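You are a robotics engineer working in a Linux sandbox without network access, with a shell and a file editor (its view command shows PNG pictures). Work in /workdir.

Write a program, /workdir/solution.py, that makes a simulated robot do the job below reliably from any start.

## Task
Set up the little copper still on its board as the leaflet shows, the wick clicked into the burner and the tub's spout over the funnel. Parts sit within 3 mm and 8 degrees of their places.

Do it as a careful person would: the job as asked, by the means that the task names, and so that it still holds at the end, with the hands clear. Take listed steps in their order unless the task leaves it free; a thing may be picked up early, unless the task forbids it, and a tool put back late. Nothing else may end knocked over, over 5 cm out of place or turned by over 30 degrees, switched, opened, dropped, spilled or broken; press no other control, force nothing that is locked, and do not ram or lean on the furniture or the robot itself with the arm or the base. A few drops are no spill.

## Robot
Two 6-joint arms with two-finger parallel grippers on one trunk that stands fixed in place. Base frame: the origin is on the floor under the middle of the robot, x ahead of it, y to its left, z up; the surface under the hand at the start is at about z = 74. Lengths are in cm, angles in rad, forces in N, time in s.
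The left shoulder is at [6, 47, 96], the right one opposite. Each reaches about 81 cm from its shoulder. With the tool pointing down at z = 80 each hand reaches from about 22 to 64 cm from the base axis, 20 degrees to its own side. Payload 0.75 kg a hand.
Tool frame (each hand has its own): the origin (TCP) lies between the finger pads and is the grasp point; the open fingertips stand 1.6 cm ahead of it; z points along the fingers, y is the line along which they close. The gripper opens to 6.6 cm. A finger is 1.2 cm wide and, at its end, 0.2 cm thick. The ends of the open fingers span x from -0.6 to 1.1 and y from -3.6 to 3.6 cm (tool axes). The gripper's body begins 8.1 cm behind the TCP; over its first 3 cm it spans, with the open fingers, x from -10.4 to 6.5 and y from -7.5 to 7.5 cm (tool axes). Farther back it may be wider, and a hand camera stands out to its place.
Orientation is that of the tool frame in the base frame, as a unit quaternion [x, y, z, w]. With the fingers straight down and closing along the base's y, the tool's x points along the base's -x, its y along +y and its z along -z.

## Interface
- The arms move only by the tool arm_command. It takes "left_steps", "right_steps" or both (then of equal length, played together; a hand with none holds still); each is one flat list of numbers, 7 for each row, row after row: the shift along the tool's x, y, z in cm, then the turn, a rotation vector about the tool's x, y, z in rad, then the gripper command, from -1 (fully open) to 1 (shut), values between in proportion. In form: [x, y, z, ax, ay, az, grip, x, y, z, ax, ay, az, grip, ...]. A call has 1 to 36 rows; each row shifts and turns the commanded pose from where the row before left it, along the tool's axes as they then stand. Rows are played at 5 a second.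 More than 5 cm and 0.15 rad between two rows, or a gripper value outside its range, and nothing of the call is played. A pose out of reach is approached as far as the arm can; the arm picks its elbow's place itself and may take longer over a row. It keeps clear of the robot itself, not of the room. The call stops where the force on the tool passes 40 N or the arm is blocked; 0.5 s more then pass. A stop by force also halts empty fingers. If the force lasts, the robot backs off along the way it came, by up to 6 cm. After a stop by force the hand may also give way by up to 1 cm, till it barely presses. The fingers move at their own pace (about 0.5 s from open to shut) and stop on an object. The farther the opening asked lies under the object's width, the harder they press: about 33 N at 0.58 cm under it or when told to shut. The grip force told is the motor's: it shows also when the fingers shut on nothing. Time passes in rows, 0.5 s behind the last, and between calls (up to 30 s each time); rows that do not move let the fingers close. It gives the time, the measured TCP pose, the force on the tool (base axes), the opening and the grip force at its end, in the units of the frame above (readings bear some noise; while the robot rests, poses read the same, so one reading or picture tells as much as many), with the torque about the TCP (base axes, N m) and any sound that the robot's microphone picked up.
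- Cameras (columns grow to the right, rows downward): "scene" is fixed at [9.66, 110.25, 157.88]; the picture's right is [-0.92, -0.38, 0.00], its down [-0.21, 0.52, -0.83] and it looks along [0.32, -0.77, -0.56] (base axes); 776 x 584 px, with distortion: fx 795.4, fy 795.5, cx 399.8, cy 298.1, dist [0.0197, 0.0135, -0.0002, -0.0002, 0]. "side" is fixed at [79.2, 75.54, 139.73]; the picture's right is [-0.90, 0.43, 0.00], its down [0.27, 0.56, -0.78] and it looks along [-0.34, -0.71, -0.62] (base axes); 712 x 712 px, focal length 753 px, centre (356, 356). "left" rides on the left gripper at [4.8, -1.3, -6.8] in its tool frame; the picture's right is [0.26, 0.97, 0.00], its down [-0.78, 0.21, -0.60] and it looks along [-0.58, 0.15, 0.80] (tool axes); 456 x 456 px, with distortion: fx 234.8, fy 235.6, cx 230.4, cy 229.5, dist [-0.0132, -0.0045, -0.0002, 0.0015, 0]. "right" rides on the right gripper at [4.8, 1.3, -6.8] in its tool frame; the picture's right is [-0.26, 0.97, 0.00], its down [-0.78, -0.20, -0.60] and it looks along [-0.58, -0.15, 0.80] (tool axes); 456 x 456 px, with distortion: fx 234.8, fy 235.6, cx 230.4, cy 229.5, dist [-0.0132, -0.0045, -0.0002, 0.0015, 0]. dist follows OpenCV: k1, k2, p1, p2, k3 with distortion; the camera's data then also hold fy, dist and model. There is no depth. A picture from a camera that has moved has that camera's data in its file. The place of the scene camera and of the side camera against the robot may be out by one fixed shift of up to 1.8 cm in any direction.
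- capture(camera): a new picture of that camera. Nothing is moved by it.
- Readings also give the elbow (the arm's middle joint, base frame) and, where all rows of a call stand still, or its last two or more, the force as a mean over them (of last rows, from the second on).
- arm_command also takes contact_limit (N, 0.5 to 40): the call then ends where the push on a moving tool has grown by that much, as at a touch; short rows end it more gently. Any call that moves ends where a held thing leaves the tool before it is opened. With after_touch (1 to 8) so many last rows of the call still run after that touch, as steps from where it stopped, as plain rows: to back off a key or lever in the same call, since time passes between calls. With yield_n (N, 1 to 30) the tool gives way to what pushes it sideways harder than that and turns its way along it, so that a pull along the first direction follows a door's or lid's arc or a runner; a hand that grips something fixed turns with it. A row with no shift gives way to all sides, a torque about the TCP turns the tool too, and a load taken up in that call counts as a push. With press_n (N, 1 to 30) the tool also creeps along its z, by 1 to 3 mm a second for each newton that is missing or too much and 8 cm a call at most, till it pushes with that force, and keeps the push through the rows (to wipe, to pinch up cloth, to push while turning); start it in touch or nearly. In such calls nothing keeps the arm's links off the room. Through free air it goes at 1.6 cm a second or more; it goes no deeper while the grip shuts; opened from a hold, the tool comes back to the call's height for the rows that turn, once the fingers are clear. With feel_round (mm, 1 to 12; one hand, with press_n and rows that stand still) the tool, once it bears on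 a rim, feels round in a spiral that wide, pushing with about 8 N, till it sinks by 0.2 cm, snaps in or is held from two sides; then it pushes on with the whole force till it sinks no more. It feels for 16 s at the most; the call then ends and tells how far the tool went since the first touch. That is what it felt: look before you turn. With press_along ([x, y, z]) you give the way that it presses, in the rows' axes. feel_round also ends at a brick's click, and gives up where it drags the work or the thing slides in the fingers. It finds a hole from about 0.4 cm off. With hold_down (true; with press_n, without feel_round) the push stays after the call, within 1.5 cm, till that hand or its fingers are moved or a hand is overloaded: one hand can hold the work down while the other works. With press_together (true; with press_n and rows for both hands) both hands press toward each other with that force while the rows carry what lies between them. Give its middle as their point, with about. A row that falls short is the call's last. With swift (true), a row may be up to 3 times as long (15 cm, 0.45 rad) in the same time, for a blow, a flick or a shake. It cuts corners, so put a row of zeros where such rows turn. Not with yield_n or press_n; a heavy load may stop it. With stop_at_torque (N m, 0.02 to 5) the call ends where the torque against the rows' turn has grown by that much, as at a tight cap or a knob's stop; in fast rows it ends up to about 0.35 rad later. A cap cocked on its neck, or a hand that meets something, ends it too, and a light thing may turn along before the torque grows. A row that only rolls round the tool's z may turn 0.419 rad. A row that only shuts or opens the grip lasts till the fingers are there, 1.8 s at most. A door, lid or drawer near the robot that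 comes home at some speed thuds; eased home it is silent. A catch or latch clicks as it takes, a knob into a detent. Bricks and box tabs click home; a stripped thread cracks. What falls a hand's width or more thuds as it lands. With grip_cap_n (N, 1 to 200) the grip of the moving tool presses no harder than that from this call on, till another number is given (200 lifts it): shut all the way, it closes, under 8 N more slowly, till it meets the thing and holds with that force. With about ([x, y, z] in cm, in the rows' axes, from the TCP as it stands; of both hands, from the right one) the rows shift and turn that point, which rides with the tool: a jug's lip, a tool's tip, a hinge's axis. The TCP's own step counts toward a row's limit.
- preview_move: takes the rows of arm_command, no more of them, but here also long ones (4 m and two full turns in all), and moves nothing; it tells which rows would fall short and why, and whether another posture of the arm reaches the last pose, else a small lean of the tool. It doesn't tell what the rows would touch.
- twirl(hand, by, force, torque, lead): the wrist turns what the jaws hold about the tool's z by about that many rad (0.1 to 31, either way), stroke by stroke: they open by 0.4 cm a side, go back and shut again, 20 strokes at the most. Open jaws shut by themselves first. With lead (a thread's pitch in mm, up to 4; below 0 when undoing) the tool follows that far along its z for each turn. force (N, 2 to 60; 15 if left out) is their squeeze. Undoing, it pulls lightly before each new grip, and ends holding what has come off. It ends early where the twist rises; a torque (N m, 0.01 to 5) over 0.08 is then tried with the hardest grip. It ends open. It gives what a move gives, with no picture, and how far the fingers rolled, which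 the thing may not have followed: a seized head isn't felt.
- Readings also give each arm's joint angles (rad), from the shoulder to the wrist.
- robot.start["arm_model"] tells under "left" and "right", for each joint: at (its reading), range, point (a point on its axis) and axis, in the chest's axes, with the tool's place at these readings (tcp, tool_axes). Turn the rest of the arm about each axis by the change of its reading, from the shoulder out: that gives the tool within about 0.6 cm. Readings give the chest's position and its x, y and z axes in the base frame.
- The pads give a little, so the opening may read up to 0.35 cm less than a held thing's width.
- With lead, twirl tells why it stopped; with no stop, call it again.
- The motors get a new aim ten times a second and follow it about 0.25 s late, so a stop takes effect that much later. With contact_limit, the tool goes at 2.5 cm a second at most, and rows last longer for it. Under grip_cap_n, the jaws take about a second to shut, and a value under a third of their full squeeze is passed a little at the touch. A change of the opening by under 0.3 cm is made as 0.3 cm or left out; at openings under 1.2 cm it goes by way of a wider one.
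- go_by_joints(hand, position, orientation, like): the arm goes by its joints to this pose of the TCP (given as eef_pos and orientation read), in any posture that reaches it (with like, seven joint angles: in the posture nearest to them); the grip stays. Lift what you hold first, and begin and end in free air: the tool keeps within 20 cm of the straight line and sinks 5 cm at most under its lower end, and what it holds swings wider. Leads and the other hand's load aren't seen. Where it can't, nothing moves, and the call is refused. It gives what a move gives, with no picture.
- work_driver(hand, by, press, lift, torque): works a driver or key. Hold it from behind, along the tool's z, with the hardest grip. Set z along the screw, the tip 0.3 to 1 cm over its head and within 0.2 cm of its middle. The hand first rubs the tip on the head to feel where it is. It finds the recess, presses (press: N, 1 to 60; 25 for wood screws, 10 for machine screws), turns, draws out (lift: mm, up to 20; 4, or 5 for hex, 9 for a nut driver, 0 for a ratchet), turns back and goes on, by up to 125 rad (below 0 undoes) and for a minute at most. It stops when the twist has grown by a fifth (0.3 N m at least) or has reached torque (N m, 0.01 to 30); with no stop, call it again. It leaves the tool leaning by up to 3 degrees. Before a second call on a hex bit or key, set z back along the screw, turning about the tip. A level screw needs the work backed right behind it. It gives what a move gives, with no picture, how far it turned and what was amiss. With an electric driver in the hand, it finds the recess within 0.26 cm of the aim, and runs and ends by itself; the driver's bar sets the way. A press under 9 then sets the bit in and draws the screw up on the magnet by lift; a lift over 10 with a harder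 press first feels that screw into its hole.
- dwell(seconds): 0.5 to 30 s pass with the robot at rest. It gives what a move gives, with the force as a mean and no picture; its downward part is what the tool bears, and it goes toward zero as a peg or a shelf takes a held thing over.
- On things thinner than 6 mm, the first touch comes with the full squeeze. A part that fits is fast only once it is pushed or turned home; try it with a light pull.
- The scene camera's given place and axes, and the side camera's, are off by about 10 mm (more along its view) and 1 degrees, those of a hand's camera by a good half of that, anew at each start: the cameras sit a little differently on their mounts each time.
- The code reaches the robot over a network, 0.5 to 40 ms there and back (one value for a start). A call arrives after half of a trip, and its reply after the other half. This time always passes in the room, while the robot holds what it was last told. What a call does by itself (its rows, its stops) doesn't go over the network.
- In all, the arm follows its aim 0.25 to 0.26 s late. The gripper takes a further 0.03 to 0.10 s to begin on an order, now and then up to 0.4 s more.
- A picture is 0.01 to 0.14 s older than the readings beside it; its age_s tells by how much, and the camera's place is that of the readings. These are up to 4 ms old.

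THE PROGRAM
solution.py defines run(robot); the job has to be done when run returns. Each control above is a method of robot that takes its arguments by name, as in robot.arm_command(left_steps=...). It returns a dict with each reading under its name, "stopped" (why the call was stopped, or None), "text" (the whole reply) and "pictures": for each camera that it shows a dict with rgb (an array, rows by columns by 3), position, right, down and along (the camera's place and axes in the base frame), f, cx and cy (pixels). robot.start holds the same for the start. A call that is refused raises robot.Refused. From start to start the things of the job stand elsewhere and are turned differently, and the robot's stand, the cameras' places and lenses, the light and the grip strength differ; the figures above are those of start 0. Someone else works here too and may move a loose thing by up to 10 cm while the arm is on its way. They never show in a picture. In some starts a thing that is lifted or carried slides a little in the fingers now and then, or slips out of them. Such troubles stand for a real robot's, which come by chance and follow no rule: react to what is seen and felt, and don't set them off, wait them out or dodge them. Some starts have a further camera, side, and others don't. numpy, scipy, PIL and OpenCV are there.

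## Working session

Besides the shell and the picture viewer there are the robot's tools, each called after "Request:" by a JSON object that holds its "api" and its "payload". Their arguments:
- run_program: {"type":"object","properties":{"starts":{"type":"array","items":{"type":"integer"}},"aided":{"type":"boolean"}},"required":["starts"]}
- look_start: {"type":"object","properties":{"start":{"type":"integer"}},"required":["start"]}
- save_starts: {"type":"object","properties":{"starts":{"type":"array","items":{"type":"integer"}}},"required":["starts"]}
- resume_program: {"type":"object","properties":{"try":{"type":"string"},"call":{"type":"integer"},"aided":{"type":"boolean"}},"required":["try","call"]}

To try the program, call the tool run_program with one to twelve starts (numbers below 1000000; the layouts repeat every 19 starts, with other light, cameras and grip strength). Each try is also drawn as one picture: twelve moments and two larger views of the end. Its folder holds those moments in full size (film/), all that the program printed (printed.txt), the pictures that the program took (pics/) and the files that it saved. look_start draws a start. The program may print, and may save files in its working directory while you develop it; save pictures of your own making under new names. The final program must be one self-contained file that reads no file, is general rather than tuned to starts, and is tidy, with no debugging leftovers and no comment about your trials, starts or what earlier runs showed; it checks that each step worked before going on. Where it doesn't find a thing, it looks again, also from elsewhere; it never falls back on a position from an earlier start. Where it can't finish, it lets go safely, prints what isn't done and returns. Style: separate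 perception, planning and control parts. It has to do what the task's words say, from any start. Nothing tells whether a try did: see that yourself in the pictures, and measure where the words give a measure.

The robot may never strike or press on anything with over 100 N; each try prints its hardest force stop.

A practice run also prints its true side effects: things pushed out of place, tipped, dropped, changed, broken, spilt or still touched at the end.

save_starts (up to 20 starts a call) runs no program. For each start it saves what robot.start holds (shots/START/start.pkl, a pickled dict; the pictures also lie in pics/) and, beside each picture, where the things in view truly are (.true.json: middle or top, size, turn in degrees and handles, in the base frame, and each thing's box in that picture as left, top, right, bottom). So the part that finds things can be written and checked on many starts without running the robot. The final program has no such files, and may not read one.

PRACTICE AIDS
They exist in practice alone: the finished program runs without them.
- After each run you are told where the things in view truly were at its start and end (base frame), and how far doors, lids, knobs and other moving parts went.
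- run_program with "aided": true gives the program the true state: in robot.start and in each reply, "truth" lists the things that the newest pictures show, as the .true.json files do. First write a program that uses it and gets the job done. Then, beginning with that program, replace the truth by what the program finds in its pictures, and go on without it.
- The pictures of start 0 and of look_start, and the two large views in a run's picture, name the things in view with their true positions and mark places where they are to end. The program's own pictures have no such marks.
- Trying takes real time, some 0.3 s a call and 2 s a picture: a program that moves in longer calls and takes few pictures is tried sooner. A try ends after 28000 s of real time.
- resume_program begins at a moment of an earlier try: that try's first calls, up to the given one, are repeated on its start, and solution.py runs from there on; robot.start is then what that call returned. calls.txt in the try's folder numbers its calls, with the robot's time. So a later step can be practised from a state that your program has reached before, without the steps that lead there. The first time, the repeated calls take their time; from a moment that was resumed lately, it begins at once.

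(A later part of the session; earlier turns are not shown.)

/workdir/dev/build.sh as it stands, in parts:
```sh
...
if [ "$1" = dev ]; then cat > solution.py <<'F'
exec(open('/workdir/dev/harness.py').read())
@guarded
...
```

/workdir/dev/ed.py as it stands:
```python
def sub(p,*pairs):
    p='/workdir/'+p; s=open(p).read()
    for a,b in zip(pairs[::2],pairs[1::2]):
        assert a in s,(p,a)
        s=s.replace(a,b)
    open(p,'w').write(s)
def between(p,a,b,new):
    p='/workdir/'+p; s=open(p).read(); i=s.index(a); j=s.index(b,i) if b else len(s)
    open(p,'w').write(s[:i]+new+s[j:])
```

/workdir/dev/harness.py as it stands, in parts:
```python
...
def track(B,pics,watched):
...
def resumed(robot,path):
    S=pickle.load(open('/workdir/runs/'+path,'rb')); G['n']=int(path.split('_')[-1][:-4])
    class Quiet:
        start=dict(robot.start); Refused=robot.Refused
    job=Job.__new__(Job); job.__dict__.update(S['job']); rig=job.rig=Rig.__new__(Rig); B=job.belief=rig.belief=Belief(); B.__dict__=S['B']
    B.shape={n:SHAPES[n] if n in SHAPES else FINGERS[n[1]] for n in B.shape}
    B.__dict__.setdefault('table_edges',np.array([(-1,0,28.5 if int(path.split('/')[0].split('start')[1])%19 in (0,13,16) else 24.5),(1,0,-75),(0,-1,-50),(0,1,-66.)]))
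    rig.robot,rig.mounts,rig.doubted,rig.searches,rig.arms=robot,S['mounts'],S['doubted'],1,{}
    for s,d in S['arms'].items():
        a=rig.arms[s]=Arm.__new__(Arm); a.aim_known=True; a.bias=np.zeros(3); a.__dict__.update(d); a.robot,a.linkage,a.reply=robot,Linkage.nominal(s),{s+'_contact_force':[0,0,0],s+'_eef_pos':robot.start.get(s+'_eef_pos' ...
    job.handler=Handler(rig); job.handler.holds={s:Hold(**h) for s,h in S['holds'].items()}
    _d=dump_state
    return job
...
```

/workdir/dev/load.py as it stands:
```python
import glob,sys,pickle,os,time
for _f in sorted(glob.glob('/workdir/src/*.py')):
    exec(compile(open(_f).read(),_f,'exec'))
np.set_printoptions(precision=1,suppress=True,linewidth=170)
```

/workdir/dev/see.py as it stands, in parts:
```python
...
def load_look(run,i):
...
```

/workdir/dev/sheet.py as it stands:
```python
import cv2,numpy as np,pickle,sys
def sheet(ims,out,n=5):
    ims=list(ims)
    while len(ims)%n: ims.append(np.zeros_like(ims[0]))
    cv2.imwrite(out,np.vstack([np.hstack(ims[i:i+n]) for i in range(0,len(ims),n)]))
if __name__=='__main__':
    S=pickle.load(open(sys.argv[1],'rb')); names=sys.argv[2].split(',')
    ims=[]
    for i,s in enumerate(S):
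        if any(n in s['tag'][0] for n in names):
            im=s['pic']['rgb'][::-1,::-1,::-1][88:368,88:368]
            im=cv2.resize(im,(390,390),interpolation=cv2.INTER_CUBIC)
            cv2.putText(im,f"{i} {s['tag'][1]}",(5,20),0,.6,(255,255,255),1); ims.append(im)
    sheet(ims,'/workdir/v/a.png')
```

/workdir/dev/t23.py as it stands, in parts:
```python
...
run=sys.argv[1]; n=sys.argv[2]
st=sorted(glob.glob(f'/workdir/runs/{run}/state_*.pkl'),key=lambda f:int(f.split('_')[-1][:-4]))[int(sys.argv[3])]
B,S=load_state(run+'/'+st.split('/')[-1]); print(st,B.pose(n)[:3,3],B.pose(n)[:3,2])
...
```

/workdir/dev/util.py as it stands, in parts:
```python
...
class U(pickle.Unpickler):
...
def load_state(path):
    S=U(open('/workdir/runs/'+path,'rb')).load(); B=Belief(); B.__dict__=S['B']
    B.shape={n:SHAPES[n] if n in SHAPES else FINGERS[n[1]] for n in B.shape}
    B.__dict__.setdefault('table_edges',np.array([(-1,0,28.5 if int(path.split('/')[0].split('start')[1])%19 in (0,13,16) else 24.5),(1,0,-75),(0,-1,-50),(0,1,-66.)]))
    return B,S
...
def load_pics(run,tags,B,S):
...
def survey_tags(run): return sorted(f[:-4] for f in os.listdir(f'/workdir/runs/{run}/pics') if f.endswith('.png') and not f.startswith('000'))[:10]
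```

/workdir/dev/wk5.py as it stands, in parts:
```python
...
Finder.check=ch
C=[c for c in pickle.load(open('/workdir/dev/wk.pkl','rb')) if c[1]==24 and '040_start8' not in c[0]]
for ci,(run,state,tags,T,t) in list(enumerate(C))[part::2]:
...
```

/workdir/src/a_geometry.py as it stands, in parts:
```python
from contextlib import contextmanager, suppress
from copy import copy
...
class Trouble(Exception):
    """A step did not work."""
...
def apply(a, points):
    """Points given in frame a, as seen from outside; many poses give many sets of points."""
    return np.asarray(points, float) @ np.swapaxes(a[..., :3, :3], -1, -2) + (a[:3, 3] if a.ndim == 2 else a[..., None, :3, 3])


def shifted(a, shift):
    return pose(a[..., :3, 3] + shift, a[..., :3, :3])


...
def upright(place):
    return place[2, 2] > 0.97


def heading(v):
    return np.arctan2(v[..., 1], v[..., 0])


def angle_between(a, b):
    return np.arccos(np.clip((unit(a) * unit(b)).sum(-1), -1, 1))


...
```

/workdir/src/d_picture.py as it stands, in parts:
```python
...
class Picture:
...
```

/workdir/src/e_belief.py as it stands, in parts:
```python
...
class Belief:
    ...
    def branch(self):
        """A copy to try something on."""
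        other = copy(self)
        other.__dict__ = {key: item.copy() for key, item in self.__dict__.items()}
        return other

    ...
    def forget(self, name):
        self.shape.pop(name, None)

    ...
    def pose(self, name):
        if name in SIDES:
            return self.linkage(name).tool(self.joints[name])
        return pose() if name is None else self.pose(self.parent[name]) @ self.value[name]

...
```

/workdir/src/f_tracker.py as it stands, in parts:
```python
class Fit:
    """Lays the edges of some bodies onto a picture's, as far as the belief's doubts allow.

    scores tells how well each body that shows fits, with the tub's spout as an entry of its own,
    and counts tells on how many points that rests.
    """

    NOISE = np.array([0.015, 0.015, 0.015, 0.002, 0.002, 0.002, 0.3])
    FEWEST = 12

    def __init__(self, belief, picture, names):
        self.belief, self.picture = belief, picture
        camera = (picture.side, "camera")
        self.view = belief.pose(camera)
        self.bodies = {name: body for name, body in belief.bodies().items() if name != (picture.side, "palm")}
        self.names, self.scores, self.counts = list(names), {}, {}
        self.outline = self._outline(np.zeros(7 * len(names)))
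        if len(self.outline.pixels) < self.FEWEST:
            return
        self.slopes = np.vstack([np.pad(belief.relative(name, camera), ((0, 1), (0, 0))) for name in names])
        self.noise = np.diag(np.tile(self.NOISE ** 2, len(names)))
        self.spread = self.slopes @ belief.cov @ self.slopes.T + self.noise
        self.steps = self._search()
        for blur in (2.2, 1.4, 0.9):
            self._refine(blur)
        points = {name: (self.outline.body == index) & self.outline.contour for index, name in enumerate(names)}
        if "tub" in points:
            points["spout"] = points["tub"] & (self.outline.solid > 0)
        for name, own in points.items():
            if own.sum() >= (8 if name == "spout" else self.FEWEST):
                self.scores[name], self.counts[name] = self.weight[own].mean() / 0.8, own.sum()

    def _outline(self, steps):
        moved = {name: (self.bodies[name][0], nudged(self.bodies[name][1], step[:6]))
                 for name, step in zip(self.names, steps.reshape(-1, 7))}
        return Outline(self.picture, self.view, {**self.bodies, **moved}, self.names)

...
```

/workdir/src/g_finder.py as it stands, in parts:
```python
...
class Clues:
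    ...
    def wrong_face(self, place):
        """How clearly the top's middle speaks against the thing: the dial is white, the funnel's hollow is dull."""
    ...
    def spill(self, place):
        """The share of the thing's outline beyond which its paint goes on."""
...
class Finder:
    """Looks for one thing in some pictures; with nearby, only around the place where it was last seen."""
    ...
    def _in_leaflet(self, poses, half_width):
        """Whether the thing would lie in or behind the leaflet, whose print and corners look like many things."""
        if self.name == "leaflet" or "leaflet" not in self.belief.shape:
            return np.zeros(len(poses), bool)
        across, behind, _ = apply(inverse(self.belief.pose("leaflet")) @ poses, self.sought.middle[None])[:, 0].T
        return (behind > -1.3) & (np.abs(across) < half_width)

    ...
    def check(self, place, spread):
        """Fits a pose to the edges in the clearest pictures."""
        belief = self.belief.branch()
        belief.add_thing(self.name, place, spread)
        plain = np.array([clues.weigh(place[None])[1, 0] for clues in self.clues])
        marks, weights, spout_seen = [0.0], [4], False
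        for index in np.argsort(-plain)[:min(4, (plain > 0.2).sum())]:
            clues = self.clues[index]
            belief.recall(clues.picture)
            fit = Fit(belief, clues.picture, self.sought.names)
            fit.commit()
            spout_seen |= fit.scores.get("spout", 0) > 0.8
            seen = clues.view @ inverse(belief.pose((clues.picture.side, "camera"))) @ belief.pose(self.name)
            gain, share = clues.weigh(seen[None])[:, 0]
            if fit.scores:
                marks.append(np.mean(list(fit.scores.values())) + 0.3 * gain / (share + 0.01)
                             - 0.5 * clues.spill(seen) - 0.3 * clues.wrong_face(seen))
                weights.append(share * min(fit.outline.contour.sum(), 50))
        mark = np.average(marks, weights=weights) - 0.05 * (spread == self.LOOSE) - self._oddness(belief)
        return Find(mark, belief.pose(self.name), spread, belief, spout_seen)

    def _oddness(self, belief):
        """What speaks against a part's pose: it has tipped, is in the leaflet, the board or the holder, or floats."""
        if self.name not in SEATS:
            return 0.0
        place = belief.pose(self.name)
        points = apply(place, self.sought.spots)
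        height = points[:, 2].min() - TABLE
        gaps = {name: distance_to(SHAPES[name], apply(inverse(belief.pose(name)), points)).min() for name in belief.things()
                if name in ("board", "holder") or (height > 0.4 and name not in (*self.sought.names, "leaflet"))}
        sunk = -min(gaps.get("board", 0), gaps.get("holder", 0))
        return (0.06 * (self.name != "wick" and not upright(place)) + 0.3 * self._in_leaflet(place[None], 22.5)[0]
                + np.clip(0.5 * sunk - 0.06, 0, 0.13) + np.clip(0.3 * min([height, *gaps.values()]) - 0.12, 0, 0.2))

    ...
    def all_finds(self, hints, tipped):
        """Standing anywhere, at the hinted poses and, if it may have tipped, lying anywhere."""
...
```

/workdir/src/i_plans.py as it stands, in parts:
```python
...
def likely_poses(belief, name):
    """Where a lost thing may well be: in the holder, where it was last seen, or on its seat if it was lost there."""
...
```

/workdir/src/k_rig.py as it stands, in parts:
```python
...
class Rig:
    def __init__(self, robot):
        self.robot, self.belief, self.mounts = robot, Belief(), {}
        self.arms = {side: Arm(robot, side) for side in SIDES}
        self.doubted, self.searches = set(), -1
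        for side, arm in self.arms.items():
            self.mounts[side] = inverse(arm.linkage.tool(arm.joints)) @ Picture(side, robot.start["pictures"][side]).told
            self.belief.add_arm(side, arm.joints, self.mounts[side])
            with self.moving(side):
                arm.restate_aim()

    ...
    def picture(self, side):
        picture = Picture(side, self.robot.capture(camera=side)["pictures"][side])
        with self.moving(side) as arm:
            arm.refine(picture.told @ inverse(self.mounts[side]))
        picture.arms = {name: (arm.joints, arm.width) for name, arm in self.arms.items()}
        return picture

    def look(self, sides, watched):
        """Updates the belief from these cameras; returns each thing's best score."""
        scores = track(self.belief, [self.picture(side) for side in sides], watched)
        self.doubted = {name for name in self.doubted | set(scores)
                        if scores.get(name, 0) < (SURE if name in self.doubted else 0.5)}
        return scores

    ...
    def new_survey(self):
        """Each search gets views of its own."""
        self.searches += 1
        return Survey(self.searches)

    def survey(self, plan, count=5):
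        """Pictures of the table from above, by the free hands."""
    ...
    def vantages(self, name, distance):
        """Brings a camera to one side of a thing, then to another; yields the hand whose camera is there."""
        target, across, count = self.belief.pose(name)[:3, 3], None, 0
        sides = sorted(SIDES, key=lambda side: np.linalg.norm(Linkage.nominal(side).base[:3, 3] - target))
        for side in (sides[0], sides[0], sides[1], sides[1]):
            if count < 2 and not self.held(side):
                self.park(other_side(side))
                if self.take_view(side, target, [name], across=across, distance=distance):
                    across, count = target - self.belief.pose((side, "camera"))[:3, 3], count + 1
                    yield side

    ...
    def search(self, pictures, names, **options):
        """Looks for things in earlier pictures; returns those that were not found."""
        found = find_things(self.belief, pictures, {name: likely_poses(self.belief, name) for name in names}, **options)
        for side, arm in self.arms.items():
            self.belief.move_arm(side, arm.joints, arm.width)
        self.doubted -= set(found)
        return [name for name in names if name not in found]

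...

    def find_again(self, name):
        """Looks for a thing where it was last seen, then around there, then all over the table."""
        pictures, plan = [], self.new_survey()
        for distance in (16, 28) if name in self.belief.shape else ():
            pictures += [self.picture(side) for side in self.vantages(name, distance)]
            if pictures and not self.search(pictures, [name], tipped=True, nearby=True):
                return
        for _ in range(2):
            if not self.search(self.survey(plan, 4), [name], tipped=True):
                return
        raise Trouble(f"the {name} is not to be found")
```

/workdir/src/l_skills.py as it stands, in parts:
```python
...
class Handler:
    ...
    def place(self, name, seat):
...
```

Request:
{"api": "run_program", "payload": {"starts": [312,316,320,317,324,323,331,335], "aided": true}}

```text
start 312: the program ran to its end; ended at 101 s after 40 calls; force stops 0; side effects: none; picture: runs/052_start312/film.png
truly, at the start (base frame, cm): still board middle [44.8, 2.5, 75.5], turned -89.0 degrees; spirit burner middle [29.1, 44.2, 75.3], turned 96.0 degrees; iron trivet middle [36.3, 30.1, 77.1], turned -164.0 degrees; copper boiler middle [52.3, 27.2, 78.4], turned -87.0 degrees; mash sieve middle [41.2, 56.8, 75.6], turned -174.0 degrees; copper helmet middle [54.6, 40.4, 77.3], turned 9.0 degrees; oak pillar middle [41.9, -23.8, 78.3], turned -32.0 degrees; cooling tub middle [57.5, -8.0, 77.9], turned -87.0 degrees; copper coil middle [48.6, -40.4, 78.2], turned 103.0 degrees; swan neck pipe middle [33.6, 0.2, 79.5], turned -89.0 degrees; dial thermometer middle [45.4, 46.5, 75.7], turned 18.0 degrees; blue flask middle [60.0, -25.5, 76.8], turned -42.0 degrees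; small funnel middle [41.7, -31.7, 75.5], turned -136.0 degrees; wick plug middle [31.6, 19.6, 75.9], turned 134.0 degrees; pipe holder middle [33.5, 3.3, 76.5], turned -89.0 degrees
truly, at the end (base frame, cm): still board middle [44.8, 2.5, 75.5], turned -89.0 degrees; spirit burner middle [29.1, 44.2, 75.3], turned 96.0 degrees; iron trivet middle [34.3, 37.0, 77.1], turned -164.0 degrees; copper boiler middle [52.3, 27.2, 78.4], turned -87.0 degrees; mash sieve middle [41.2, 56.8, 75.6], turned -174.0 degrees; copper helmet middle [54.6, 40.4, 77.3], turned 9.0 degrees; oak pillar middle [41.9, -23.8, 78.3], turned -32.0 degrees; cooling tub middle [57.5, -8.0, 77.9], turned -87.0 degrees; copper coil middle [48.6, -40.4, 78.2], turned 103.0 degrees; swan neck pipe middle [33.6, 0.2, 79.5], turned -89.0 degrees; dial thermometer middle [45.4, 46.5, 75.7], turned 18.0 degrees; blue flask middle [60.0, -25.5, 76.8], turned -42.0 degrees; small funnel middle [41.7, -31.7, 75.5], turned -136.0 degrees; wick plug middle [31.6, 19.6, 75.9], turned 134.0 degrees; pipe holder middle [33.5, 3.3, 76.5], turned -89.0 degrees; leaflet middle [75.5, 6.9, 87.3], turned -92.0 degrees

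start 316: the program ran to its end; ended at 98 s after 40 calls; force stops 0; side effects: none; picture: runs/052_start316/film.png
truly, at the start (base frame, cm): still board middle [49.3, 6.5, 75.5], turned 102.0 degrees; spirit burner middle [46.0, 51.5, 75.3], turned -4.0 degrees; iron trivet middle [34.6, 37.8, 77.1], turned 138.0 degrees; copper boiler middle [49.4, 33.4, 78.4], turned -101.0 degrees; mash sieve middle [60.3, 52.7, 75.6], turned 167.0 degrees; copper helmet middle [72.5, 41.8, 77.3], turned 8.0 degrees; oak pillar middle [49.7, -36.4, 78.3], turned 177.0 degrees; cooling tub middle [69.0, -22.9, 77.9], turned 146.0 degrees; copper coil middle [33.4, -17.5, 78.2], turned -20.0 degrees; swan neck pipe middle [29.9, 7.7, 79.5], turned -89.0 degrees; dial thermometer middle [29.7, 19.7, 77.0], turned -89.0 degrees; blue flask middle [47.7, -19.0, 76.8], turned 119.0 degrees; small funnel middle [38.7, -28.1, 75.5], turned -173.0 degrees; wick plug middle [26.3, 1.2, 75.0], turned -61.0 degrees; pipe holder middle [29.9, 10.7, 76.5], turned -89.0 degrees; leaflet middle [70.5, 10.3, 87.3], turned -91.0 degrees
truly, at the end (base frame, cm): still board middle [49.3, 6.5, 75.5], turned 102.0 degrees; spirit burner middle [46.0, 51.5, 75.3], turned -4.0 degrees; iron trivet middle [34.6, 37.8, 77.1], turned 138.0 degrees; copper boiler middle [49.4, 33.4, 78.4], turned -101.0 degrees; mash sieve middle [60.3, 52.7, 75.6], turned 167.0 degrees; copper helmet middle [72.5, 41.8, 77.3], turned 8.0 degrees; oak pillar middle [49.7, -36.4, 78.3], turned 177.0 degrees; cooling tub middle [69.0, -22.9, 77.9], turned 146.0 degrees; copper coil middle [33.4, -17.5, 78.2], turned -20.0 degrees; swan neck pipe middle [29.9, 7.7, 79.5], turned -89.0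 degrees; dial thermometer middle [29.7, 19.7, 77.0], turned -89.0 degrees; blue flask middle [47.7, -19.0, 76.8], turned 119.0 degrees; small funnel middle [38.7, -28.1, 75.5], turned -173.0 degrees; wick plug middle [26.3, 1.2, 75.0], turned -61.0 degrees; pipe holder middle [29.9, 10.7, 76.5], turned -89.0 degrees; leaflet middle [70.5, 10.3, 87.3], turned -91.0 degrees

start 320: the program ran to its end; ended at 93 s after 41 calls; force stops 0; side effects: none; picture: runs/052_start320/film.png
truly, at the start (base frame, cm): still board middle [56.6, 9.8, 75.5], turned 116.0 degrees; spirit burner middle [49.4, 48.5, 75.3], turned -119.0 degrees; iron trivet middle [35.4, 35.7, 77.1], turned -172.0 degrees; copper boiler middle [56.8, 35.4, 78.4], turned 86.0 degrees; mash sieve middle [41.2, 54.3, 75.6], turned 139.0 degrees; copper helmet middle [58.6, 55.5, 77.3], turned -107.0 degrees; oak pillar middle [54.5, -35.0, 78.3], turned -109.0 degrees; cooling tub middle [63.8, -17.0, 77.9], turned 111.0 degrees; copper coil middle [43.1, -30.6, 78.2], turned -119.0 degrees; swan neck pipe middle [37.8, 3.4, 79.5], turned -83.0 degrees; dial thermometer middle [38.6, 14.1, 76.5], turned 94.0 degrees; blue flask middle [45.1, -20.5, 76.8], turned -9.0 degrees; small funnel middle [47.8, -12.6, 75.5], turned 135.0 degrees; wick plug middle [68.3, 31.7, 75.0], turned 155.0 degrees; pipe holder middle [37.4, 6.4, 76.5], turned -83.0 degrees
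truly, at the end (base frame, cm): still board middle [56.6, 9.8, 75.5], turned 116.0 degrees; spirit burner middle [49.4, 48.5, 75.3], turned -119.0 degrees; iron trivet middle [35.4, 35.7, 77.1], turned -172.0 degrees; copper boiler middle [56.8, 35.4, 78.4], turned 86.0 degrees; mash sieve middle [41.2, 54.3, 75.6], turned 139.0 degrees; copper helmet middle [58.6, 55.5, 77.3], turned -107.0 degrees; oak pillar middle [54.5, -35.0, 78.3], turned -109.0 degrees; cooling tub middle [63.8, -17.0, 77.9], turned 111.0 degrees; copper coil middle [43.1, -30.6, 78.2], turned -119.0 degrees; swan neck pipe middle [37.8, 3.4, 79.5], turned -83.0 degrees; dial thermometer middle [38.6, 14.1, 76.5], turned 94.0 degrees; blue flask middle [45.1, -20.5, 76.8], turned -9.0 degrees; small funnel middle [47.8, -12.6, 75.5], turned 135.0 degrees; wick plug middle [68.3, 31.7, 75.0], turned 155.0 degrees; leaflet middle [86.0, 7.4, 87.3], turned -90.0 degrees; pipe holder middle [37.4, 6.4, 76.5], turned -83.0 degrees

start 317: the program ran to its end; ended at 94 s after 40 calls; force stops 0; side effects: none; picture: runs/052_start317/film.png
truly, at the start (base frame, cm): still board middle [49.7, 5.9, 75.5], turned -93.0 degrees; spirit burner middle [35.0, 39.4, 75.3], turned -124.0 degrees; iron trivet middle [45.0, 31.8, 77.1], turned -13.0 degrees; copper boiler middle [58.0, 29.3, 78.4], turned -5.0 degrees; mash sieve middle [60.0, 38.9, 75.6], turned -95.0 degrees; copper helmet middle [68.3, 45.2, 77.3], turned 96.0 degrees; oak pillar middle [62.1, -33.0, 78.3], turned 90.0 degrees; cooling tub middle [58.3, -18.9, 77.9], turned -5.0 degrees; copper coil middle [36.1, -33.9, 78.2], turned -142.0 degrees; swan neck pipe middle [33.5, 7.0, 79.5], turned -91.0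 degrees; dial thermometer middle [66.8, 12.3, 75.7], turned 166.0 degrees; blue flask middle [39.5, -21.7, 76.8], turned -1.0 degrees; small funnel middle [47.0, -36.0, 75.5], turned -65.0 degrees; wick plug middle [35.7, 31.6, 75.0], turned -95.0 degrees; pipe holder middle [33.6, 10.0, 76.5], turned -91.0 degrees
truly, at the end (base frame, cm): still board middle [49.7, 5.9, 75.5], turned -93.0 degrees; spirit burner middle [35.0, 39.4, 75.3], turned -124.0 degrees; iron trivet middle [45.0, 31.8, 77.1], turned -13.0 degrees; copper boiler middle [58.0, 29.3, 78.4], turned -5.0 degrees; mash sieve middle [60.0, 38.9, 75.6], turned -95.0 degrees; copper helmet middle [68.3, 45.2, 77.3], turned 96.0 degrees; oak pillar middle [62.1, -33.0, 78.3], turned 90.0 degrees; cooling tub middle [58.3, -18.9, 77.9], turned -5.0 degrees; copper coil middle [36.1, -33.9, 78.2], turned -142.0 degrees; swan neck pipe middle [33.5, 7.0, 79.5], turned -91.0 degrees; dial thermometer middle [66.8, 12.3, 75.7], turned 166.0 degrees; blue flask middle [39.5, -21.7, 76.8], turned -1.0 degrees; small funnel middle [47.0, -36.0, 75.5], turned -65.0 degrees; wick plug middle [35.7, 31.6, 75.0], turned -95.0 degrees; pipe holder middle [33.6, 10.0, 76.5], turned -91.0 degrees

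start 324: the program ran to its end; ended at 99 s after 41 calls; force stops 0; side effects: none; picture: runs/052_start324/film.png
truly, at the start (base frame, cm): still board middle [46.5, 0.9, 75.5], turned -80.0 degrees; spirit burner middle [40.2, 40.0, 75.3], turned 130.0 degrees; iron trivet middle [38.3, 24.7, 77.1], turned -107.0 degrees; copper boiler middle [52.1, 25.5, 78.4], turned -90.0 degrees; mash sieve middle [62.1, 31.5, 75.6], turned -24.0 degrees; copper helmet middle [51.0, 38.5, 77.3], turned 92.0 degrees; oak pillar middle [42.4, -24.8, 78.3], turned 155.0 degrees; cooling tub middle [54.7, -25.8, 77.9], turned 17.0 degrees; copper coil middle [51.8, -40.8, 78.2], turned 129.0 degrees; swan neck pipe middle [31.1, -9.2, 79.5], turned -89.0 degrees; dial thermometer middle [60.7, -0.7, 75.7], turned 30.0 degrees; blue flask middle [33.5, -38.5, 76.8], turned -57.0 degrees; small funnel middle [40.8, -34.2, 75.5], turned 69.0 degrees; wick plug middle [40.0, 32.9, 75.0], turned 158.0 degrees; pipe holder middle [31.1, -6.1, 76.5], turned -89.0 degrees
truly, at the end (base frame, cm): still board middle [46.5, 0.9, 75.5], turned -80.0 degrees; spirit burner middle [40.2, 40.0, 75.3], turned 130.0 degrees; iron trivet middle [38.3, 24.7, 77.1], turned -107.0 degrees; copper boiler middle [52.1, 25.5, 78.4], turned -90.0 degrees; mash sieve middle [62.1, 31.5, 75.6], turned -24.0 degrees; copper helmet middle [51.0, 38.5, 77.3], turned 92.0 degrees; oak pillar middle [42.4, -24.8, 78.3], turned 155.0 degrees; cooling tub middle [54.7, -25.8, 77.9], turned 17.0 degrees; copper coil middle [51.8, -40.8, 78.2], turned 129.0 degrees; swan neck pipe middle [31.1, -9.2, 79.5], turned -89.0 degrees; dial thermometer middle [60.7, -0.7, 75.7],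 turned 30.0 degrees; blue flask middle [33.5, -38.5, 76.8], turned -57.0 degrees; small funnel middle [40.8, -34.2, 75.5], turned 69.0 degrees; wick plug middle [40.0, 32.9, 75.0], turned 158.0 degrees; pipe holder middle [31.1, -6.1, 76.5], turned -89.0 degrees

start 323: the program ran to its end; ended at 98 s after 40 calls; force stops 0; side effects: none; picture: runs/052_start323/film.png
truly, at the start (base frame, cm): still board middle [53.0, 5.0, 75.5], turned -90.0 degrees; spirit burner middle [42.5, 47.9, 75.3], turned 29.0 degrees; iron trivet middle [45.8, 27.8, 77.1], turned -105.0 degrees; copper boiler middle [61.6, 29.0, 78.4], turned -88.0 degrees; mash sieve middle [66.6, 11.0, 75.6], turned -98.0 degrees; copper helmet middle [51.6, 43.9, 77.3], turned -105.0 degrees; oak pillar middle [64.6, -38.1, 78.3], turned 83.0 degrees; cooling tub middle [61.6, -27.6, 77.9], turned -1.0 degrees; copper coil middle [65.1, -7.6, 78.2], turned 12.0 degrees; swan neck pipe middle [35.2, -1.8, 79.5], turned -88.0 degrees; dial thermometer middle [39.6, 15.7, 75.7], turned 118.0 degrees; blue flask middle [62.5, -17.8, 76.8], turned 169.0 degrees; small funnel middle [44.1, -20.7, 75.5], turned 142.0 degrees; wick plug middle [34.2, 31.1, 75.0], turned 54.0 degrees; pipe holder middle [35.1, 1.2, 76.5], turned -88.0 degrees
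truly, at the end (base frame, cm): still board middle [53.0, 5.0, 75.5], turned -90.0 degrees; spirit burner middle [42.5, 47.9, 75.3], turned 29.0 degrees; iron trivet middle [45.8, 27.8, 77.1], turned -105.0 degrees; copper boiler middle [61.6, 29.0, 78.4], turned -88.0 degrees; mash sieve middle [66.6, 11.0, 75.6], turned -98.0 degrees; copper helmet middle [51.6, 43.9, 77.3], turned -105.0 degrees; oak pillar middle [64.6, -38.1, 78.3], turned 83.0 degrees; cooling tub middle [61.6, -27.6, 77.9], turned -1.0 degrees; copper coil middle [65.1, -7.6, 78.2], turned 12.0 degrees; swan neck pipe middle [35.2, -1.8, 79.5], turned -88.0 degrees; dial thermometer middle [39.6, 15.7, 75.7], turned 118.0 degrees; blue flask middle [62.5, -17.8, 76.8], turned 169.0 degrees; small funnel middle [44.1, -20.7, 75.5], turned 142.0 degrees; wick plug middle [34.2, 31.1, 75.0], turned 54.0 degrees; pipe holder middle [35.1, 1.2, 76.5], turned -88.0 degrees

start 331: the program ran to its end; ended at 148 s after 60 calls; force stops 0; side effects: none; picture: runs/052_start331/film.png
truly, at the start (base frame, cm): still board middle [44.8, 2.5, 75.5], turned -89.0 degrees; spirit burner middle [29.1, 44.2, 75.3], turned 96.0 degrees; iron trivet middle [36.3, 30.1, 77.1], turned -164.0 degrees; copper boiler middle [52.3, 27.2, 78.4], turned -87.0 degrees; mash sieve middle [41.2, 56.8, 75.6], turned -174.0 degrees; copper helmet middle [54.6, 40.4, 77.3], turned 9.0 degrees; oak pillar middle [41.9, -23.8, 78.3], turned -32.0 degrees; cooling tub middle [57.5, -8.0, 77.9], turned -87.0 degrees; copper coil middle [48.6, -40.4, 78.2], turned 103.0 degrees; swan neck pipe middle [33.6, 0.2, 79.5], turned -89.0 degrees; dial thermometer middle [45.4, 46.5, 75.7], turned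 18.0 degrees; blue flask middle [60.0, -25.5, 76.8], turned -42.0 degrees; small funnel middle [41.7, -31.7, 75.5], turned -136.0 degrees; wick plug middle [31.6, 19.6, 75.9], turned 134.0 degrees; pipe holder middle [33.5, 3.3, 76.5], turned -89.0 degrees
truly, at the end (base frame, cm): still board middle [44.8, 2.5, 75.5], turned -89.0 degrees; spirit burner middle [29.1, 44.2, 75.3], turned 96.0 degrees; iron trivet middle [36.3, 30.1, 77.1], turned -164.0 degrees; copper boiler middle [52.3, 27.2, 78.4], turned -87.0 degrees; mash sieve middle [41.2, 56.8, 75.6], turned -174.0 degrees; copper helmet middle [54.6, 40.4, 77.3], turned 9.0 degrees; oak pillar middle [41.9, -23.8, 78.3], turned -32.0 degrees; cooling tub middle [57.5, -8.0, 77.9], turned -87.0 degrees; copper coil middle [48.6, -40.4, 78.2], turned 103.0 degrees; swan neck pipe middle [33.6, 0.2, 79.5], turned -89.0 degrees; dial thermometer middle [45.4, 46.5, 75.7], turned 18.0 degrees; blue flask middle [60.0, -25.5, 76.8], turned -42.0 degrees; small funnel middle [41.7, -31.7, 75.5], turned -136.0 degrees; wick plug middle [31.6, 19.6, 75.9], turned 134.0 degrees; pipe holder middle [33.5, 3.3, 76.5], turned -89.0 degrees; leaflet middle [75.5, 6.9, 87.3], turned -92.0 degrees

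start 335: the program ran to its end; ended at 92 s after 39 calls; force stops 0; side effects: none; picture: runs/052_start335/film.png
truly, at the start (base frame, cm): still board middle [49.3, 6.5, 75.5], turned 102.0 degrees; spirit burner middle [46.0, 51.5, 75.3], turned -4.0 degrees; iron trivet middle [34.6, 37.8, 77.1], turned 138.0 degrees; copper boiler middle [49.4, 33.4, 78.4], turned -101.0 degrees; mash sieve middle [60.3, 52.7, 75.6], turned 167.0 degrees; copper helmet middle [72.5, 41.8, 77.3], turned 8.0 degrees; oak pillar middle [49.7, -36.4, 78.3], turned 177.0 degrees; cooling tub middle [69.0, -23.0, 77.9], turned 146.0 degrees; copper coil middle [33.4, -17.5, 78.2], turned -20.0 degrees; swan neck pipe middle [29.9, 7.7, 79.5], turned -89.0 degrees; dial thermometer middle [29.7, 19.7, 77.0], turned -89.0 degrees; blue flask middle [47.7, -19.0, 76.8], turned 119.0 degrees; small funnel middle [38.7, -28.2, 75.5], turned -173.0 degrees; wick plug middle [26.3, 1.2, 75.0], turned -61.0 degrees; pipe holder middle [29.9, 10.7, 76.5], turned -89.0 degrees; leaflet middle [70.5, 10.2, 87.3], turned -91.0 degrees
truly, at the end (base frame, cm): still board middle [49.3, 6.5, 75.5], turned 102.0 degrees; spirit burner middle [46.0, 51.5, 75.3], turned -4.0 degrees; iron trivet middle [34.6, 37.8, 77.1], turned 138.0 degrees; copper boiler middle [49.4, 33.4, 78.4], turned -101.0 degrees; mash sieve middle [60.3, 52.7, 75.6], turned 167.0 degrees; copper helmet middle [72.5, 41.8, 77.3], turned 8.0 degrees; oak pillar middle [49.7, -36.4, 78.3], turned 177.0 degrees; cooling tub middle [69.0, -23.0, 77.9], turned 146.0 degrees; copper coil middle [33.4, -17.5, 78.2], turned -20.0 degrees; swan neck pipe middle [29.9, 7.7, 79.5], turned -89.0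 degrees; dial thermometer middle [29.7, 19.7, 77.0], turned -89.0 degrees; blue flask middle [47.7, -19.0, 76.8], turned 119.0 degrees; small funnel middle [38.7, -28.2, 75.5], turned -173.0 degrees; wick plug middle [26.3, 1.2, 75.0], turned -61.0 degrees; pipe holder middle [29.9, 10.7, 76.5], turned -89.0 degrees; leaflet middle [70.5, 10.2, 87.3], turned -91.0 degrees
```

```bash
cd /workdir && python - <<'E'
exec(open('dev/ed.py').read())
sub('src/g_finder.py','''                             - 0.5 * clues.spill(seen) - 0.3 * clues.wrong_face(seen))
''','''                             - 0.5 * clues.spill(seen) - 0.3 * clues.wrong_face(seen) + fit.creases * (self.name == "wick"))
''',
'''        return (0.06 * (self.name != "wick" and not upright(place)) + 0.3 * self._in_leaflet(place[None], 22.5)[0]
''','''        tipped = 0.08 * (abs(place[2, 2]) > 0.2) if self.name == "wick" else 0.06 * (not upright(place))
        return (tipped + 0.3 * self._in_leaflet(place[None], 22.5)[0]
''')
sub('src/f_tracker.py','''        points = {name: (self.outline.body''','''        self.creases = (self.weight[~self.outline.contour] - 0.35).sum() / max(self.outline.contour.sum(), 1)
        points = {name: (self.outline.body''',
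'''    scores tells how well each body that shows fits, with the tub's spout as an entry of its own,
    and counts tells on how many points that rests.
''','''    scores tells how well the contour of each body that shows fits, with the tub's spout as an entry of its own;
    counts tells on how many points that rests, and creases how much the inner edges speak for the fit or against it.
''')
E
cat > dev/wk8.py <<'E'
exec(open('/workdir/dev/util.py').read())
import glob; cv2.setNumThreads(1)
COMB=[('a','b'),('side','end'),('mside','mend'),('side','top'),('side','mend'),('top','side','end'),('mside','mend','side')]
for run in sorted(glob.glob('/workdir/runs/052_*'))[int(sys.argv[1])::2]:
    B,S=load_state(glob.glob(run+'/state_*')[0].split('runs/')[1]); V,T=U(open(run+'/views.pkl','rb')).load(); T=T['wick']; P={}
    for k,(s,arms,d) in V.items(): P[k]=Picture(s,d); P[k].arms=arms
    mid=apply(T,np.array([0,0,1.3])); line=run[-3:]
    for c in COMB:
        pics=[P[k] for k in c if k in P]; fs=Finder(B,pics,'wick',True).all_finds(likely_poses(B,'wick'),True)
        ok=[x for x in fs if angle_between(x.place[:3,2],T[:3,2])<.3 and np.linalg.norm(apply(x.place,np.array([0,0,1.3]))-mid)<3]
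        o=max(ok,key=lambda x:x.mark,default=None); b=max([x.mark for x in fs if not any(x is y for y in ok)],default=0)
        line+=' | %3.0f %+3.0f z%+.1f'%(100*o.mark,100*(o.mark-b),apply(o.place,np.array([0,0,1.3]))[2]-mid[2]) if o else ' | none %3.0f    '%(100*b)
    print(line,flush=True)
E
(python dev/wk8.py 0 > /tmp/a0 2>&1 & python dev/wk8.py 1 > /tmp/a1 2>&1; wait); cat /tmp/a0 /tmp/a1 | sort -n
```

```text
312 |  95 +34 z+0.2 |  82 +16 z+0.2 |  80 +20 z+0.1 |  77 +35 z-0.1 |  81 +25 z+0.2 |  84 +34 z+0.2 | none  54    
316 |  84 +26 z-0.1 |  82 +24 z-0.1 |  95 +34 z-0.0 |  85 +19 z-0.1 |  85 +25 z-0.1 |  87 +14 z-0.0 |  90 +33 z-0.1
317 |  93 +21 z+0.0 |  95 +21 z-0.0 |  97 +34 z+0.0 |  90 +18 z-0.0 |  93 +28 z+0.0 |  95 +35 z-0.0 |  95 +29 z+0.0
320 |  92 +21 z-0.0 |  91 +19 z+0.0 |  97 +31 z-0.0 |  96 +16 z-0.0 |  95 +28 z-0.0 |  94 +21 z-0.0 |  94 +23 z-0.0
323 |  89 +35 z+0.0 |  91 +24 z-0.0 |  87 +26 z-0.0 |  93 +33 z-0.0 |  88 +23 z-0.0 |  92 +35 z+0.0 |  89 +31 z-0.0
324 |  89 +18 z+0.0 |  85 +14 z-0.0 |  84 +14 z+0.2 |  88 +25 z+0.0 |  85 +13 z-0.0 |  85 +18 z+0.0 |  78 +10 z+0.2
331 |  92 +13 z-0.3 |  83 +34 z+0.3 |  85 +44 z+0.1 |  77 +27 z-0.3 |  84 +23 z+0.2 |  80 +37 z+0.2 |  81 +30 z+0.1
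335 |  87 +13 z+0.0 |  92 +17 z-0.0 |  94 +27 z-0.0 |  92 +24 z-0.0 |  91 +15 z-0.0 |  94 +27 z-0.0 |  93 +25 z-0.0
```

```bash
cd /workdir && cat > dev/wk9.py <<'E'
exec(open('/workdir/dev/see.py').read().split("if __name__")[0])
import re,glob
cv2.setNumThreads(1); R={'table':[],'hand':[],'seat':[],'off':[]}
for f in sorted(glob.glob('/workdir/runs/0[45]*/log.txt'))[int(sys.argv[1])::2]:
    run=f.split('/')[-2]
    for i in re.findall(r' L(\d+) \w+ wick=',open(f).read()):
        try: B0,B,pics,w,T=load_look(run,int(i))
        except Exception: continue
        kind='table' if B.parent['wick'] is None else 'hand' if B.parent['wick'] in SIDES else 'seat'; best=None
        for p in pics:
            b=B.branch(); fit=Fit(b,p,['wick'])
            if 'wick' in fit.scores and (best is None or fit.scores['wick']>best[0]): best=(fit.scores['wick'],fit.creases,run[:3]+'_'+run[9:],int(i))
        if best: R[kind].append(best)
        if kind=='table' and int(i)%3==0:
            b=B0.branch(); b.value=dict(b.value); b.value['wick']=shifted(b.value['wick'],np.array([3.,-3,0])); s=_s=track(b,pics,['wick']).get('wick')
            if s is not None and np.linalg.norm(b.pose('wick')[:3,3]-B.pose('wick')[:3,3])>1: R['off'].append((s,0,run,int(i)))
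pickle.dump(R,open(f'/tmp/w9_{sys.argv[1]}.pkl','wb'))
E
(python dev/wk9.py 0 & python dev/wk9.py 1; wait); python - <<'E'
import pickle,numpy as np
A,B=[pickle.load(open(f'/tmp/w9_{k}.pkl','rb')) for k in (0,1)]
for k in A:
    r=sorted(A[k]+B[k]); s=np.array([x[:2] for x in r]); print(k,len(r),np.percentile(s[:,0],[0,2,5,10,50,90,98,100]).round(2),'with creases',np.percentile(s.sum(1),[0,2,5,10,50]).round(2))
    if k!='off': print('   ',' '.join('%s/%d:%.0f%+.0f'%(x[2],x[3],100*x[0],100*x[1]) for x in r[:14]))
E
```

```text
table 437 [0.15 0.66 0.71 0.74 0.84 0.91 0.94 0.99] with creases [0.15 0.72 0.75 0.78 0.88]
    040_5/31:15+0 050_303/17:41-3 050_112/50:61+5 050_112/47:64+10 050_112/68:65+8 043_13/39:65+5 050_112/44:65+4 050_301/28:65-2 050_112/29:66+5 050_112/41:67+9 050_112/35:67+11 050_112/55:68+5 050_112/56:68+7 050_112/65:68+7
hand 509 [0.68 0.74 0.77 0.8  0.88 0.93 0.95 0.97] with creases [0.77 0.82 0.84 0.86 0.94]
    050_300/24:68+12 050_112/60:69+9 050_112/59:69+8 050_300/23:69+12 043_13/43:70+12 045_247/42:71+13 050_112/61:71+9 043_13/55:71+6 043_13/42:73+11 050_137/25:74+6 050_300/26:74+12 050_137/22:74+6 050_137/23:75+7 043_13/40:75+11
seat 174 [0.78 0.81 0.83 0.84 0.89 0.94 0.95 0.96] with creases [0.84 0.86 0.89 0.9  0.96]
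    050_137/47:78+6 043_13/67:79+7 050_137/43:79+12 040_6/47:81+5 040_6/45:81+6 050_137/46:81+5 040_6/46:83+7 045_259/50:83+5 044_243/49:83+6 042_223/36:84+6 044_243/53:84+5 050_301/79:84+7 045_259/48:84+6 040_6/48:84+6
off 111 [0.12 0.13 0.14 0.19 0.3  0.59 0.77 0.96] with creases [0.12 0.13 0.14 0.19 0.3 ]
```

```bash
cd /workdir && python - <<'E'
exec(open('dev/ed.py').read())
sub('src/g_finder.py',' + fit.creases * (self.name == "wick"))',')')
sub('src/f_tracker.py','''        self.creases = (self.weight[~self.outline.contour] - 0.35).sum() / max(self.outline.contour.sum(), 1)
''','',
'''    scores tells how well the contour of each body that shows fits, with the tub's spout as an entry of its own;
    counts tells on how many points that rests, and creases how much the inner edges speak for the fit or against it.
''','''    scores tells how well each body that shows fits, with the tub's spout as an entry of its own,
    and counts tells on how many points that rests.
''',
'''                self.scores[name], self.counts[name] = self.weight[own].mean() / 0.8, own.sum()
''','''                self.scores[name], self.counts[name] = self.weight[own].mean() / 0.8, own.sum()
        if "wick" in self.scores:
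            # Its steel mirrors the table, which hides some of its contour; so its creases count too.
            creases = (self.outline.body == self.names.index("wick")) & ~self.outline.contour
            self.scores["wick"] += 0.05 + (self.weight[creases] - 0.35).sum() / self.counts["wick"]
''')
sub('src/k_rig.py','''        """Brings a camera to one side of a thing, then to another; yields the hand whose camera is there."""
        target, across, count = self.belief.pose(name)[:3, 3], None, 0
''','''        """Brings a camera to one side of a thing, then to another; yields the hand whose camera is there.

        A thing that lies is seen from higher up, and broadside first, so that both its ends show.
        """
        place, count = self.belief.pose(name), 0
        target, (across, slope) = place[:3, 3], (None, 0.55) if upright(place) else (place[:3, 2], 0.9)
''','across=across, distance=distance):','across=across, distance=distance, slope=slope):')
between('src/k_rig.py','    def find_again(self, name):',None,'''    def find_near(self, name):
        """Looks for a thing where it was last seen, then around there; tells whether it was found."""
        pictures = []
        for distance in (16, 28):
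            pictures += [self.picture(side) for side in self.vantages(name, distance)]
            if pictures and not self.search(pictures, [name], tipped=True, nearby=True):
                return True
        return False

    def find_again(self, name):
        """Looks for a thing near its last place, then all over the table; if it lies, it gets a closer look."""
        if name in self.belief.shape and self.find_near(name):
            return
        plan = self.new_survey()
        for _ in range(2):
            if not self.search(self.survey(plan, 4), [name], tipped=True):
                if upright(self.belief.pose(name)) or self.find_near(name):
                    return
        self.doubted.add(name)
        raise Trouble(f"the {name} is not to be found")
''')
E
grep -n "def upright" -A3 src/*.py
cat > dev/wk10.py <<'E'
# the wick in the first survey: marks of the right pose, other poses at its place, and other places
exec(open('/workdir/dev/util.py').read())
import glob; cv2.setNumThreads(1)
L={}
for c in pickle.load(open('/workdir/dev/wk.pkl','rb')):
    if c[1]==24: L[int(c[0].split('start')[1])%19]=c[3]
for run in sorted(glob.glob('/workdir/runs/05[01]_*'))[int(sys.argv[1])::2]:
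    r=run.split('/')[-1]; T=L.get(int(r.split('start')[1])%19)
    st=sorted(glob.glob(run+'/state_2?.pkl'))
    if T is None or not st: st=sorted(glob.glob(run.replace('051','052')+'/state_*.pkl'))
    if T is None or not st: continue
    B,S=load_state(st[0].split('runs/')[1]); pics=load_pics(r,survey_tags(r),B,S); B.forget('wick')
    fs=Finder(B,pics,'wick').all_finds([],False); mid=apply(T,np.array([0,0,1.3])); best={'ok':0,'other':0,'far':0}
    for x in fs:
        d=np.linalg.norm(apply(x.place,np.array([0,0,1.3]))-mid); k='far' if d>3 else 'ok' if angle_between(x.place[:3,2],T[:3,2])<.35 else 'other'; best[k]=max(best[k],x.mark)
    print(r[-3:],' '.join('%s%.0f'%(k,100*v) for k,v in best.items()),end=' | ',flush=True)
E
(python dev/wk10.py 0 > /tmp/a0 2>&1 & python dev/wk10.py 1 > /tmp/a1 2>&1; wait); cat /tmp/a0; echo; cat /tmp/a1
```

```text
src/a_geometry.py:117:def upright(place):
src/a_geometry.py-118-    return place[2, 2] > 0.97
src/a_geometry.py-119-
src/a_geometry.py-120-
112 ok99 other77 far0 | 137 ok93 other71 far48 | 301 ok0 other93 far0 | 303 ok94 other70 far55 | 312 ok81 other77 far44 | 314 ok90 other76 far49 | 317 ok104 other86 far55 | 320 ok0 other95 far0 | 323 ok94 other79 far45 | 331 ok0 other0 far77 | 
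127 ok102 other82 far55 | 300 ok97 other90 far58 | 302 ok100 other80 far56 | 305 ok0 other100 far0 | 313 ok96 other85 far51 | 316 ok98 other78 far0 | 318 ok101 other72 far0 | 321 ok106 other85 far0 | 324 ok0 other101 far0 | 335 ok0 other0 far69 | 
```

```bash
cd /workdir && cat > dev/wk11.py <<'E'
exec(open('/workdir/dev/util.py').read())
import glob
for r in ('051_start331','051_start335','051_start324','050_start305'):
    st=sorted(glob.glob('/workdir/runs/'+r+'/state_2?.pkl')) or glob.glob('/workdir/runs/'+r.replace('051','052')+'/state_*.pkl')
    B,S=load_state(st[0].split('runs/')[1]); pics=load_pics(r,survey_tags(r),B,S); B.forget('wick')
    fs=sorted(Finder(B,pics,'wick').all_finds([],False),key=lambda x:-x.mark)[:3]
    print(r,[(round(x.mark,2),apply(x.place,np.array([0,0,1.3])).round(1).tolist(),int(angle_between(x.place[:3,2],UP)/DEG),int(heading(x.place[:3,2])/DEG)) for x in fs])
E
python dev/wk11.py | sed 's/np.float64//g'; grep "found \['wick'\]" runs/052_start33[15]/log.txt | cut -c1-130
```

```text
051_start331 [((0.77), [79.2, 24.6, 75.0], 90, 163), ((0.73), [67.6, 26.6, 75.0], 89, -167), ((0.68), [67.6, 26.8, 75.0], 92, -168)]
051_start335 [((0.69), [67.5, -56.4, 75.0], 89, -15), ((0.63), [49.6, -60.5, 75.0], 134, -8), ((0.57), [49.6, -60.3, 75.0], 134, -18)]
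051_start324 [((1.01), [40.4, 32.2, 75.0], 89, 149), ((0.94), [40.5, 32.3, 74.9], 85, 151), ((0.88), [40.2, 32.3, 75.0], 63, 148)]
050_start305 [((1.0), [39.7, 33.2, 75.0], 89, 155), ((0.94), [39.8, 33.2, 74.8], 87, 156), ((0.83), [39.4, 33.1, 75.3], 0, -31)]
runs/052_start331/log.txt:  33.6 c24  found ['wick'] 10 {} 16.8s
runs/052_start331/log.txt:  89.2 c42   found ['wick'] 8 {'wick': (0.81, [30.9, 20.0, 74.9], 60, -49)} 21.5s
runs/052_start335/log.txt:  30.4 c24  found ['wick'] 10 {'wick': (0.93, [27.6, -0.3, 75.0], 90, 124)} 6.4s
```

```bash
cd /workdir && python - <<'E'
exec(open('dev/ed.py').read())
sub('src/k_rig.py','''        if name in self.belief.shape and self.find_near(name):
            return
''','''        self.times_sought[name] += 1
        if name in self.belief.shape and self.times_sought[name] % 3 and self.find_near(name):
            return
''','''        """Looks for a thing near its last place, then all over the table; if it lies, it gets a closer look."""
''','''        """Looks for a thing near its last place, then all over the table; if it lies, it gets a closer look.

        Every third search for the same thing begins with the whole table, in case the finds nearby were false.
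        """
''','self.doubted, self.searches = set(), -1','self.doubted, self.searches, self.times_sought = set(), -1, Counter()')
sub('src/a_geometry.py','from contextlib','from collections import Counter\nfrom contextlib')
sub('dev/harness.py',"rig.robot,rig.mounts,rig.doubted,","rig.times_sought=Counter(); rig.robot,rig.mounts,rig.doubted,")
E
sed -n '/place tub seat(pillar/,/STATE/p' runs/050_start300/log.txt | grep -v "take_view\|opening" | cut -c14-160 | sed 's/|.*//'; echo; sed -n '/place sieve seat(boiler/,/STATE/p' runs/050_start305/log.txt | grep -v "take_view\|opening\| L[0-9]* rl sieve.*inhand" | cut -c14-160 | sed 's/|.*//'
```

```text
place tub seat(pillar )
 L181 rl pillar=89 moved [0.01 0.01 0.  ] 
 L182 rl tub=92 inhand [-0. -0.  0.] 
 insert tub seat(pillar ) ['right', 'left'] [-0.04  0.01 -0.  ]
  L183 rl tub=91 inhand [-0.    0.01  0.01] 
  steer h3.20 lack [-0.11 -0.44  0.46] tilt [-0.5  0.3  0.4] doubt 0.04 true [-0.05 -0.38  0.5 ] F [16. -7. -2.]
  L184 rl tub=92 inhand [-0.    0.01  0.  ] 
  steer h2.00 lack [-0.01 -0.06  0.15] tilt [-0.5  1.  -0.2] doubt 0.04 true [0.15 0.02 0.3 ] F [ 4. -0.  1.]
  L185 rl tub=90 inhand [ 0. -0. -0.] 
  steer h1.50 lack [ 0.03 -0.02 -0.06] tilt [-0.4  1.1 -0.8] doubt 0.04 true [0.15 0.12 0.  ] F [ 3. -1.  2.]
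  L186 rl tub=92 inhand [-0.01 -0.01 -0.  ] 
  lower h-0.15 lack [ 0.07  0.04 -0.15] tilt [-0.2  1.  -2.9] doubt 0.04 true [ 0.11  0.02 -0.05] F [ 1. -1.  3.]
 release tub seat(pillar ) ['right', 'left'] <<run_path>.Site object at 0x7fdd0202ade0>
  L187 rl tub=92 moved [ 0.08  0.05 -0.04] 
  L188 rl tub=93 moved [ 0.   -0.01  0.  ] 
  settle tub [ 0.02 -0.01  0.04  0.09 -0.05 -4.83]
STATE 598 ['tub']

place sieve seat(boiler )
 L113 rl boiler=97 moved [ 0.02  0.04 -0.01] 
 insert sieve seat(boiler ) ['right', 'left'] [-0.01 -0.02  0.  ]
  steer h4.00 lack [ 0.27 -0.2  -0.22] tilt [0.1 0.4 0. ] doubt 0.03 true [ 0.29 -0.32  0.1 ] F [ 1. -3.  4.]
  steer h2.80 lack [ 0.13 -0.15  0.69] tilt [-0.7  0.2 -0. ] doubt 0.02 true [ 0.19 -0.22  0.9 ] F [ 3. -4.  2.]
  steer h2.11 lack [-0.01 -0.05  0.12] tilt [-0.4  0.4 -0. ] doubt 0.02 true [-0.01 -0.12  0.31] F [ 2. -2.  3.]
  steer h1.99 lack [ 0.03 -0.11  0.4 ] tilt [-0.5  0.2 -0. ] doubt 0.02 true [ 0.09 -0.12  0.69] F [ 3. -3.  4.]
  steer h2.30 lack [-0.16 -0.28  0.42] tilt [-0.7  0.2 -0. ] doubt 0.02 true [-0.11 -0.32  0.7 ] F [ 2. -2.  3.]
  steer h2.30 lack [0.06 0.02 0.39] tilt [-1.   0.3 -0. ] doubt 0.02 true [ 0.09 -0.02  0.7 ] F [ 2. -3.  3.]
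  lower h1.00 lack [ 0.09 -0.04 -0.17] tilt [-0.9  0.6 -0. ] doubt 0.03 true [ 0.19 -0.12  0.  ] F [ 3. -3.  3.]
  lower h-0.15 lack [ 0.09 -0.05 -0.32] tilt [-0.8  0.5 -0. ] doubt 0.03 true [ 0.19 -0.12 -0.15] F [ 4. -3.  6.]
 release sieve seat(boiler ) ['right', 'left'] <<run_path>.Site object at 0x7fdf669022a0>
  L123 rl sieve=94 moved [-0.03 -0.   -0.01] 
  L124 rl sieve=95 moved [0.02 0.02 0.  ] 
  settle sieve [ 0.11 -0.04 -0.17 -0.18 -0.39 -0.  ]
STATE 456 ['sieve']
```

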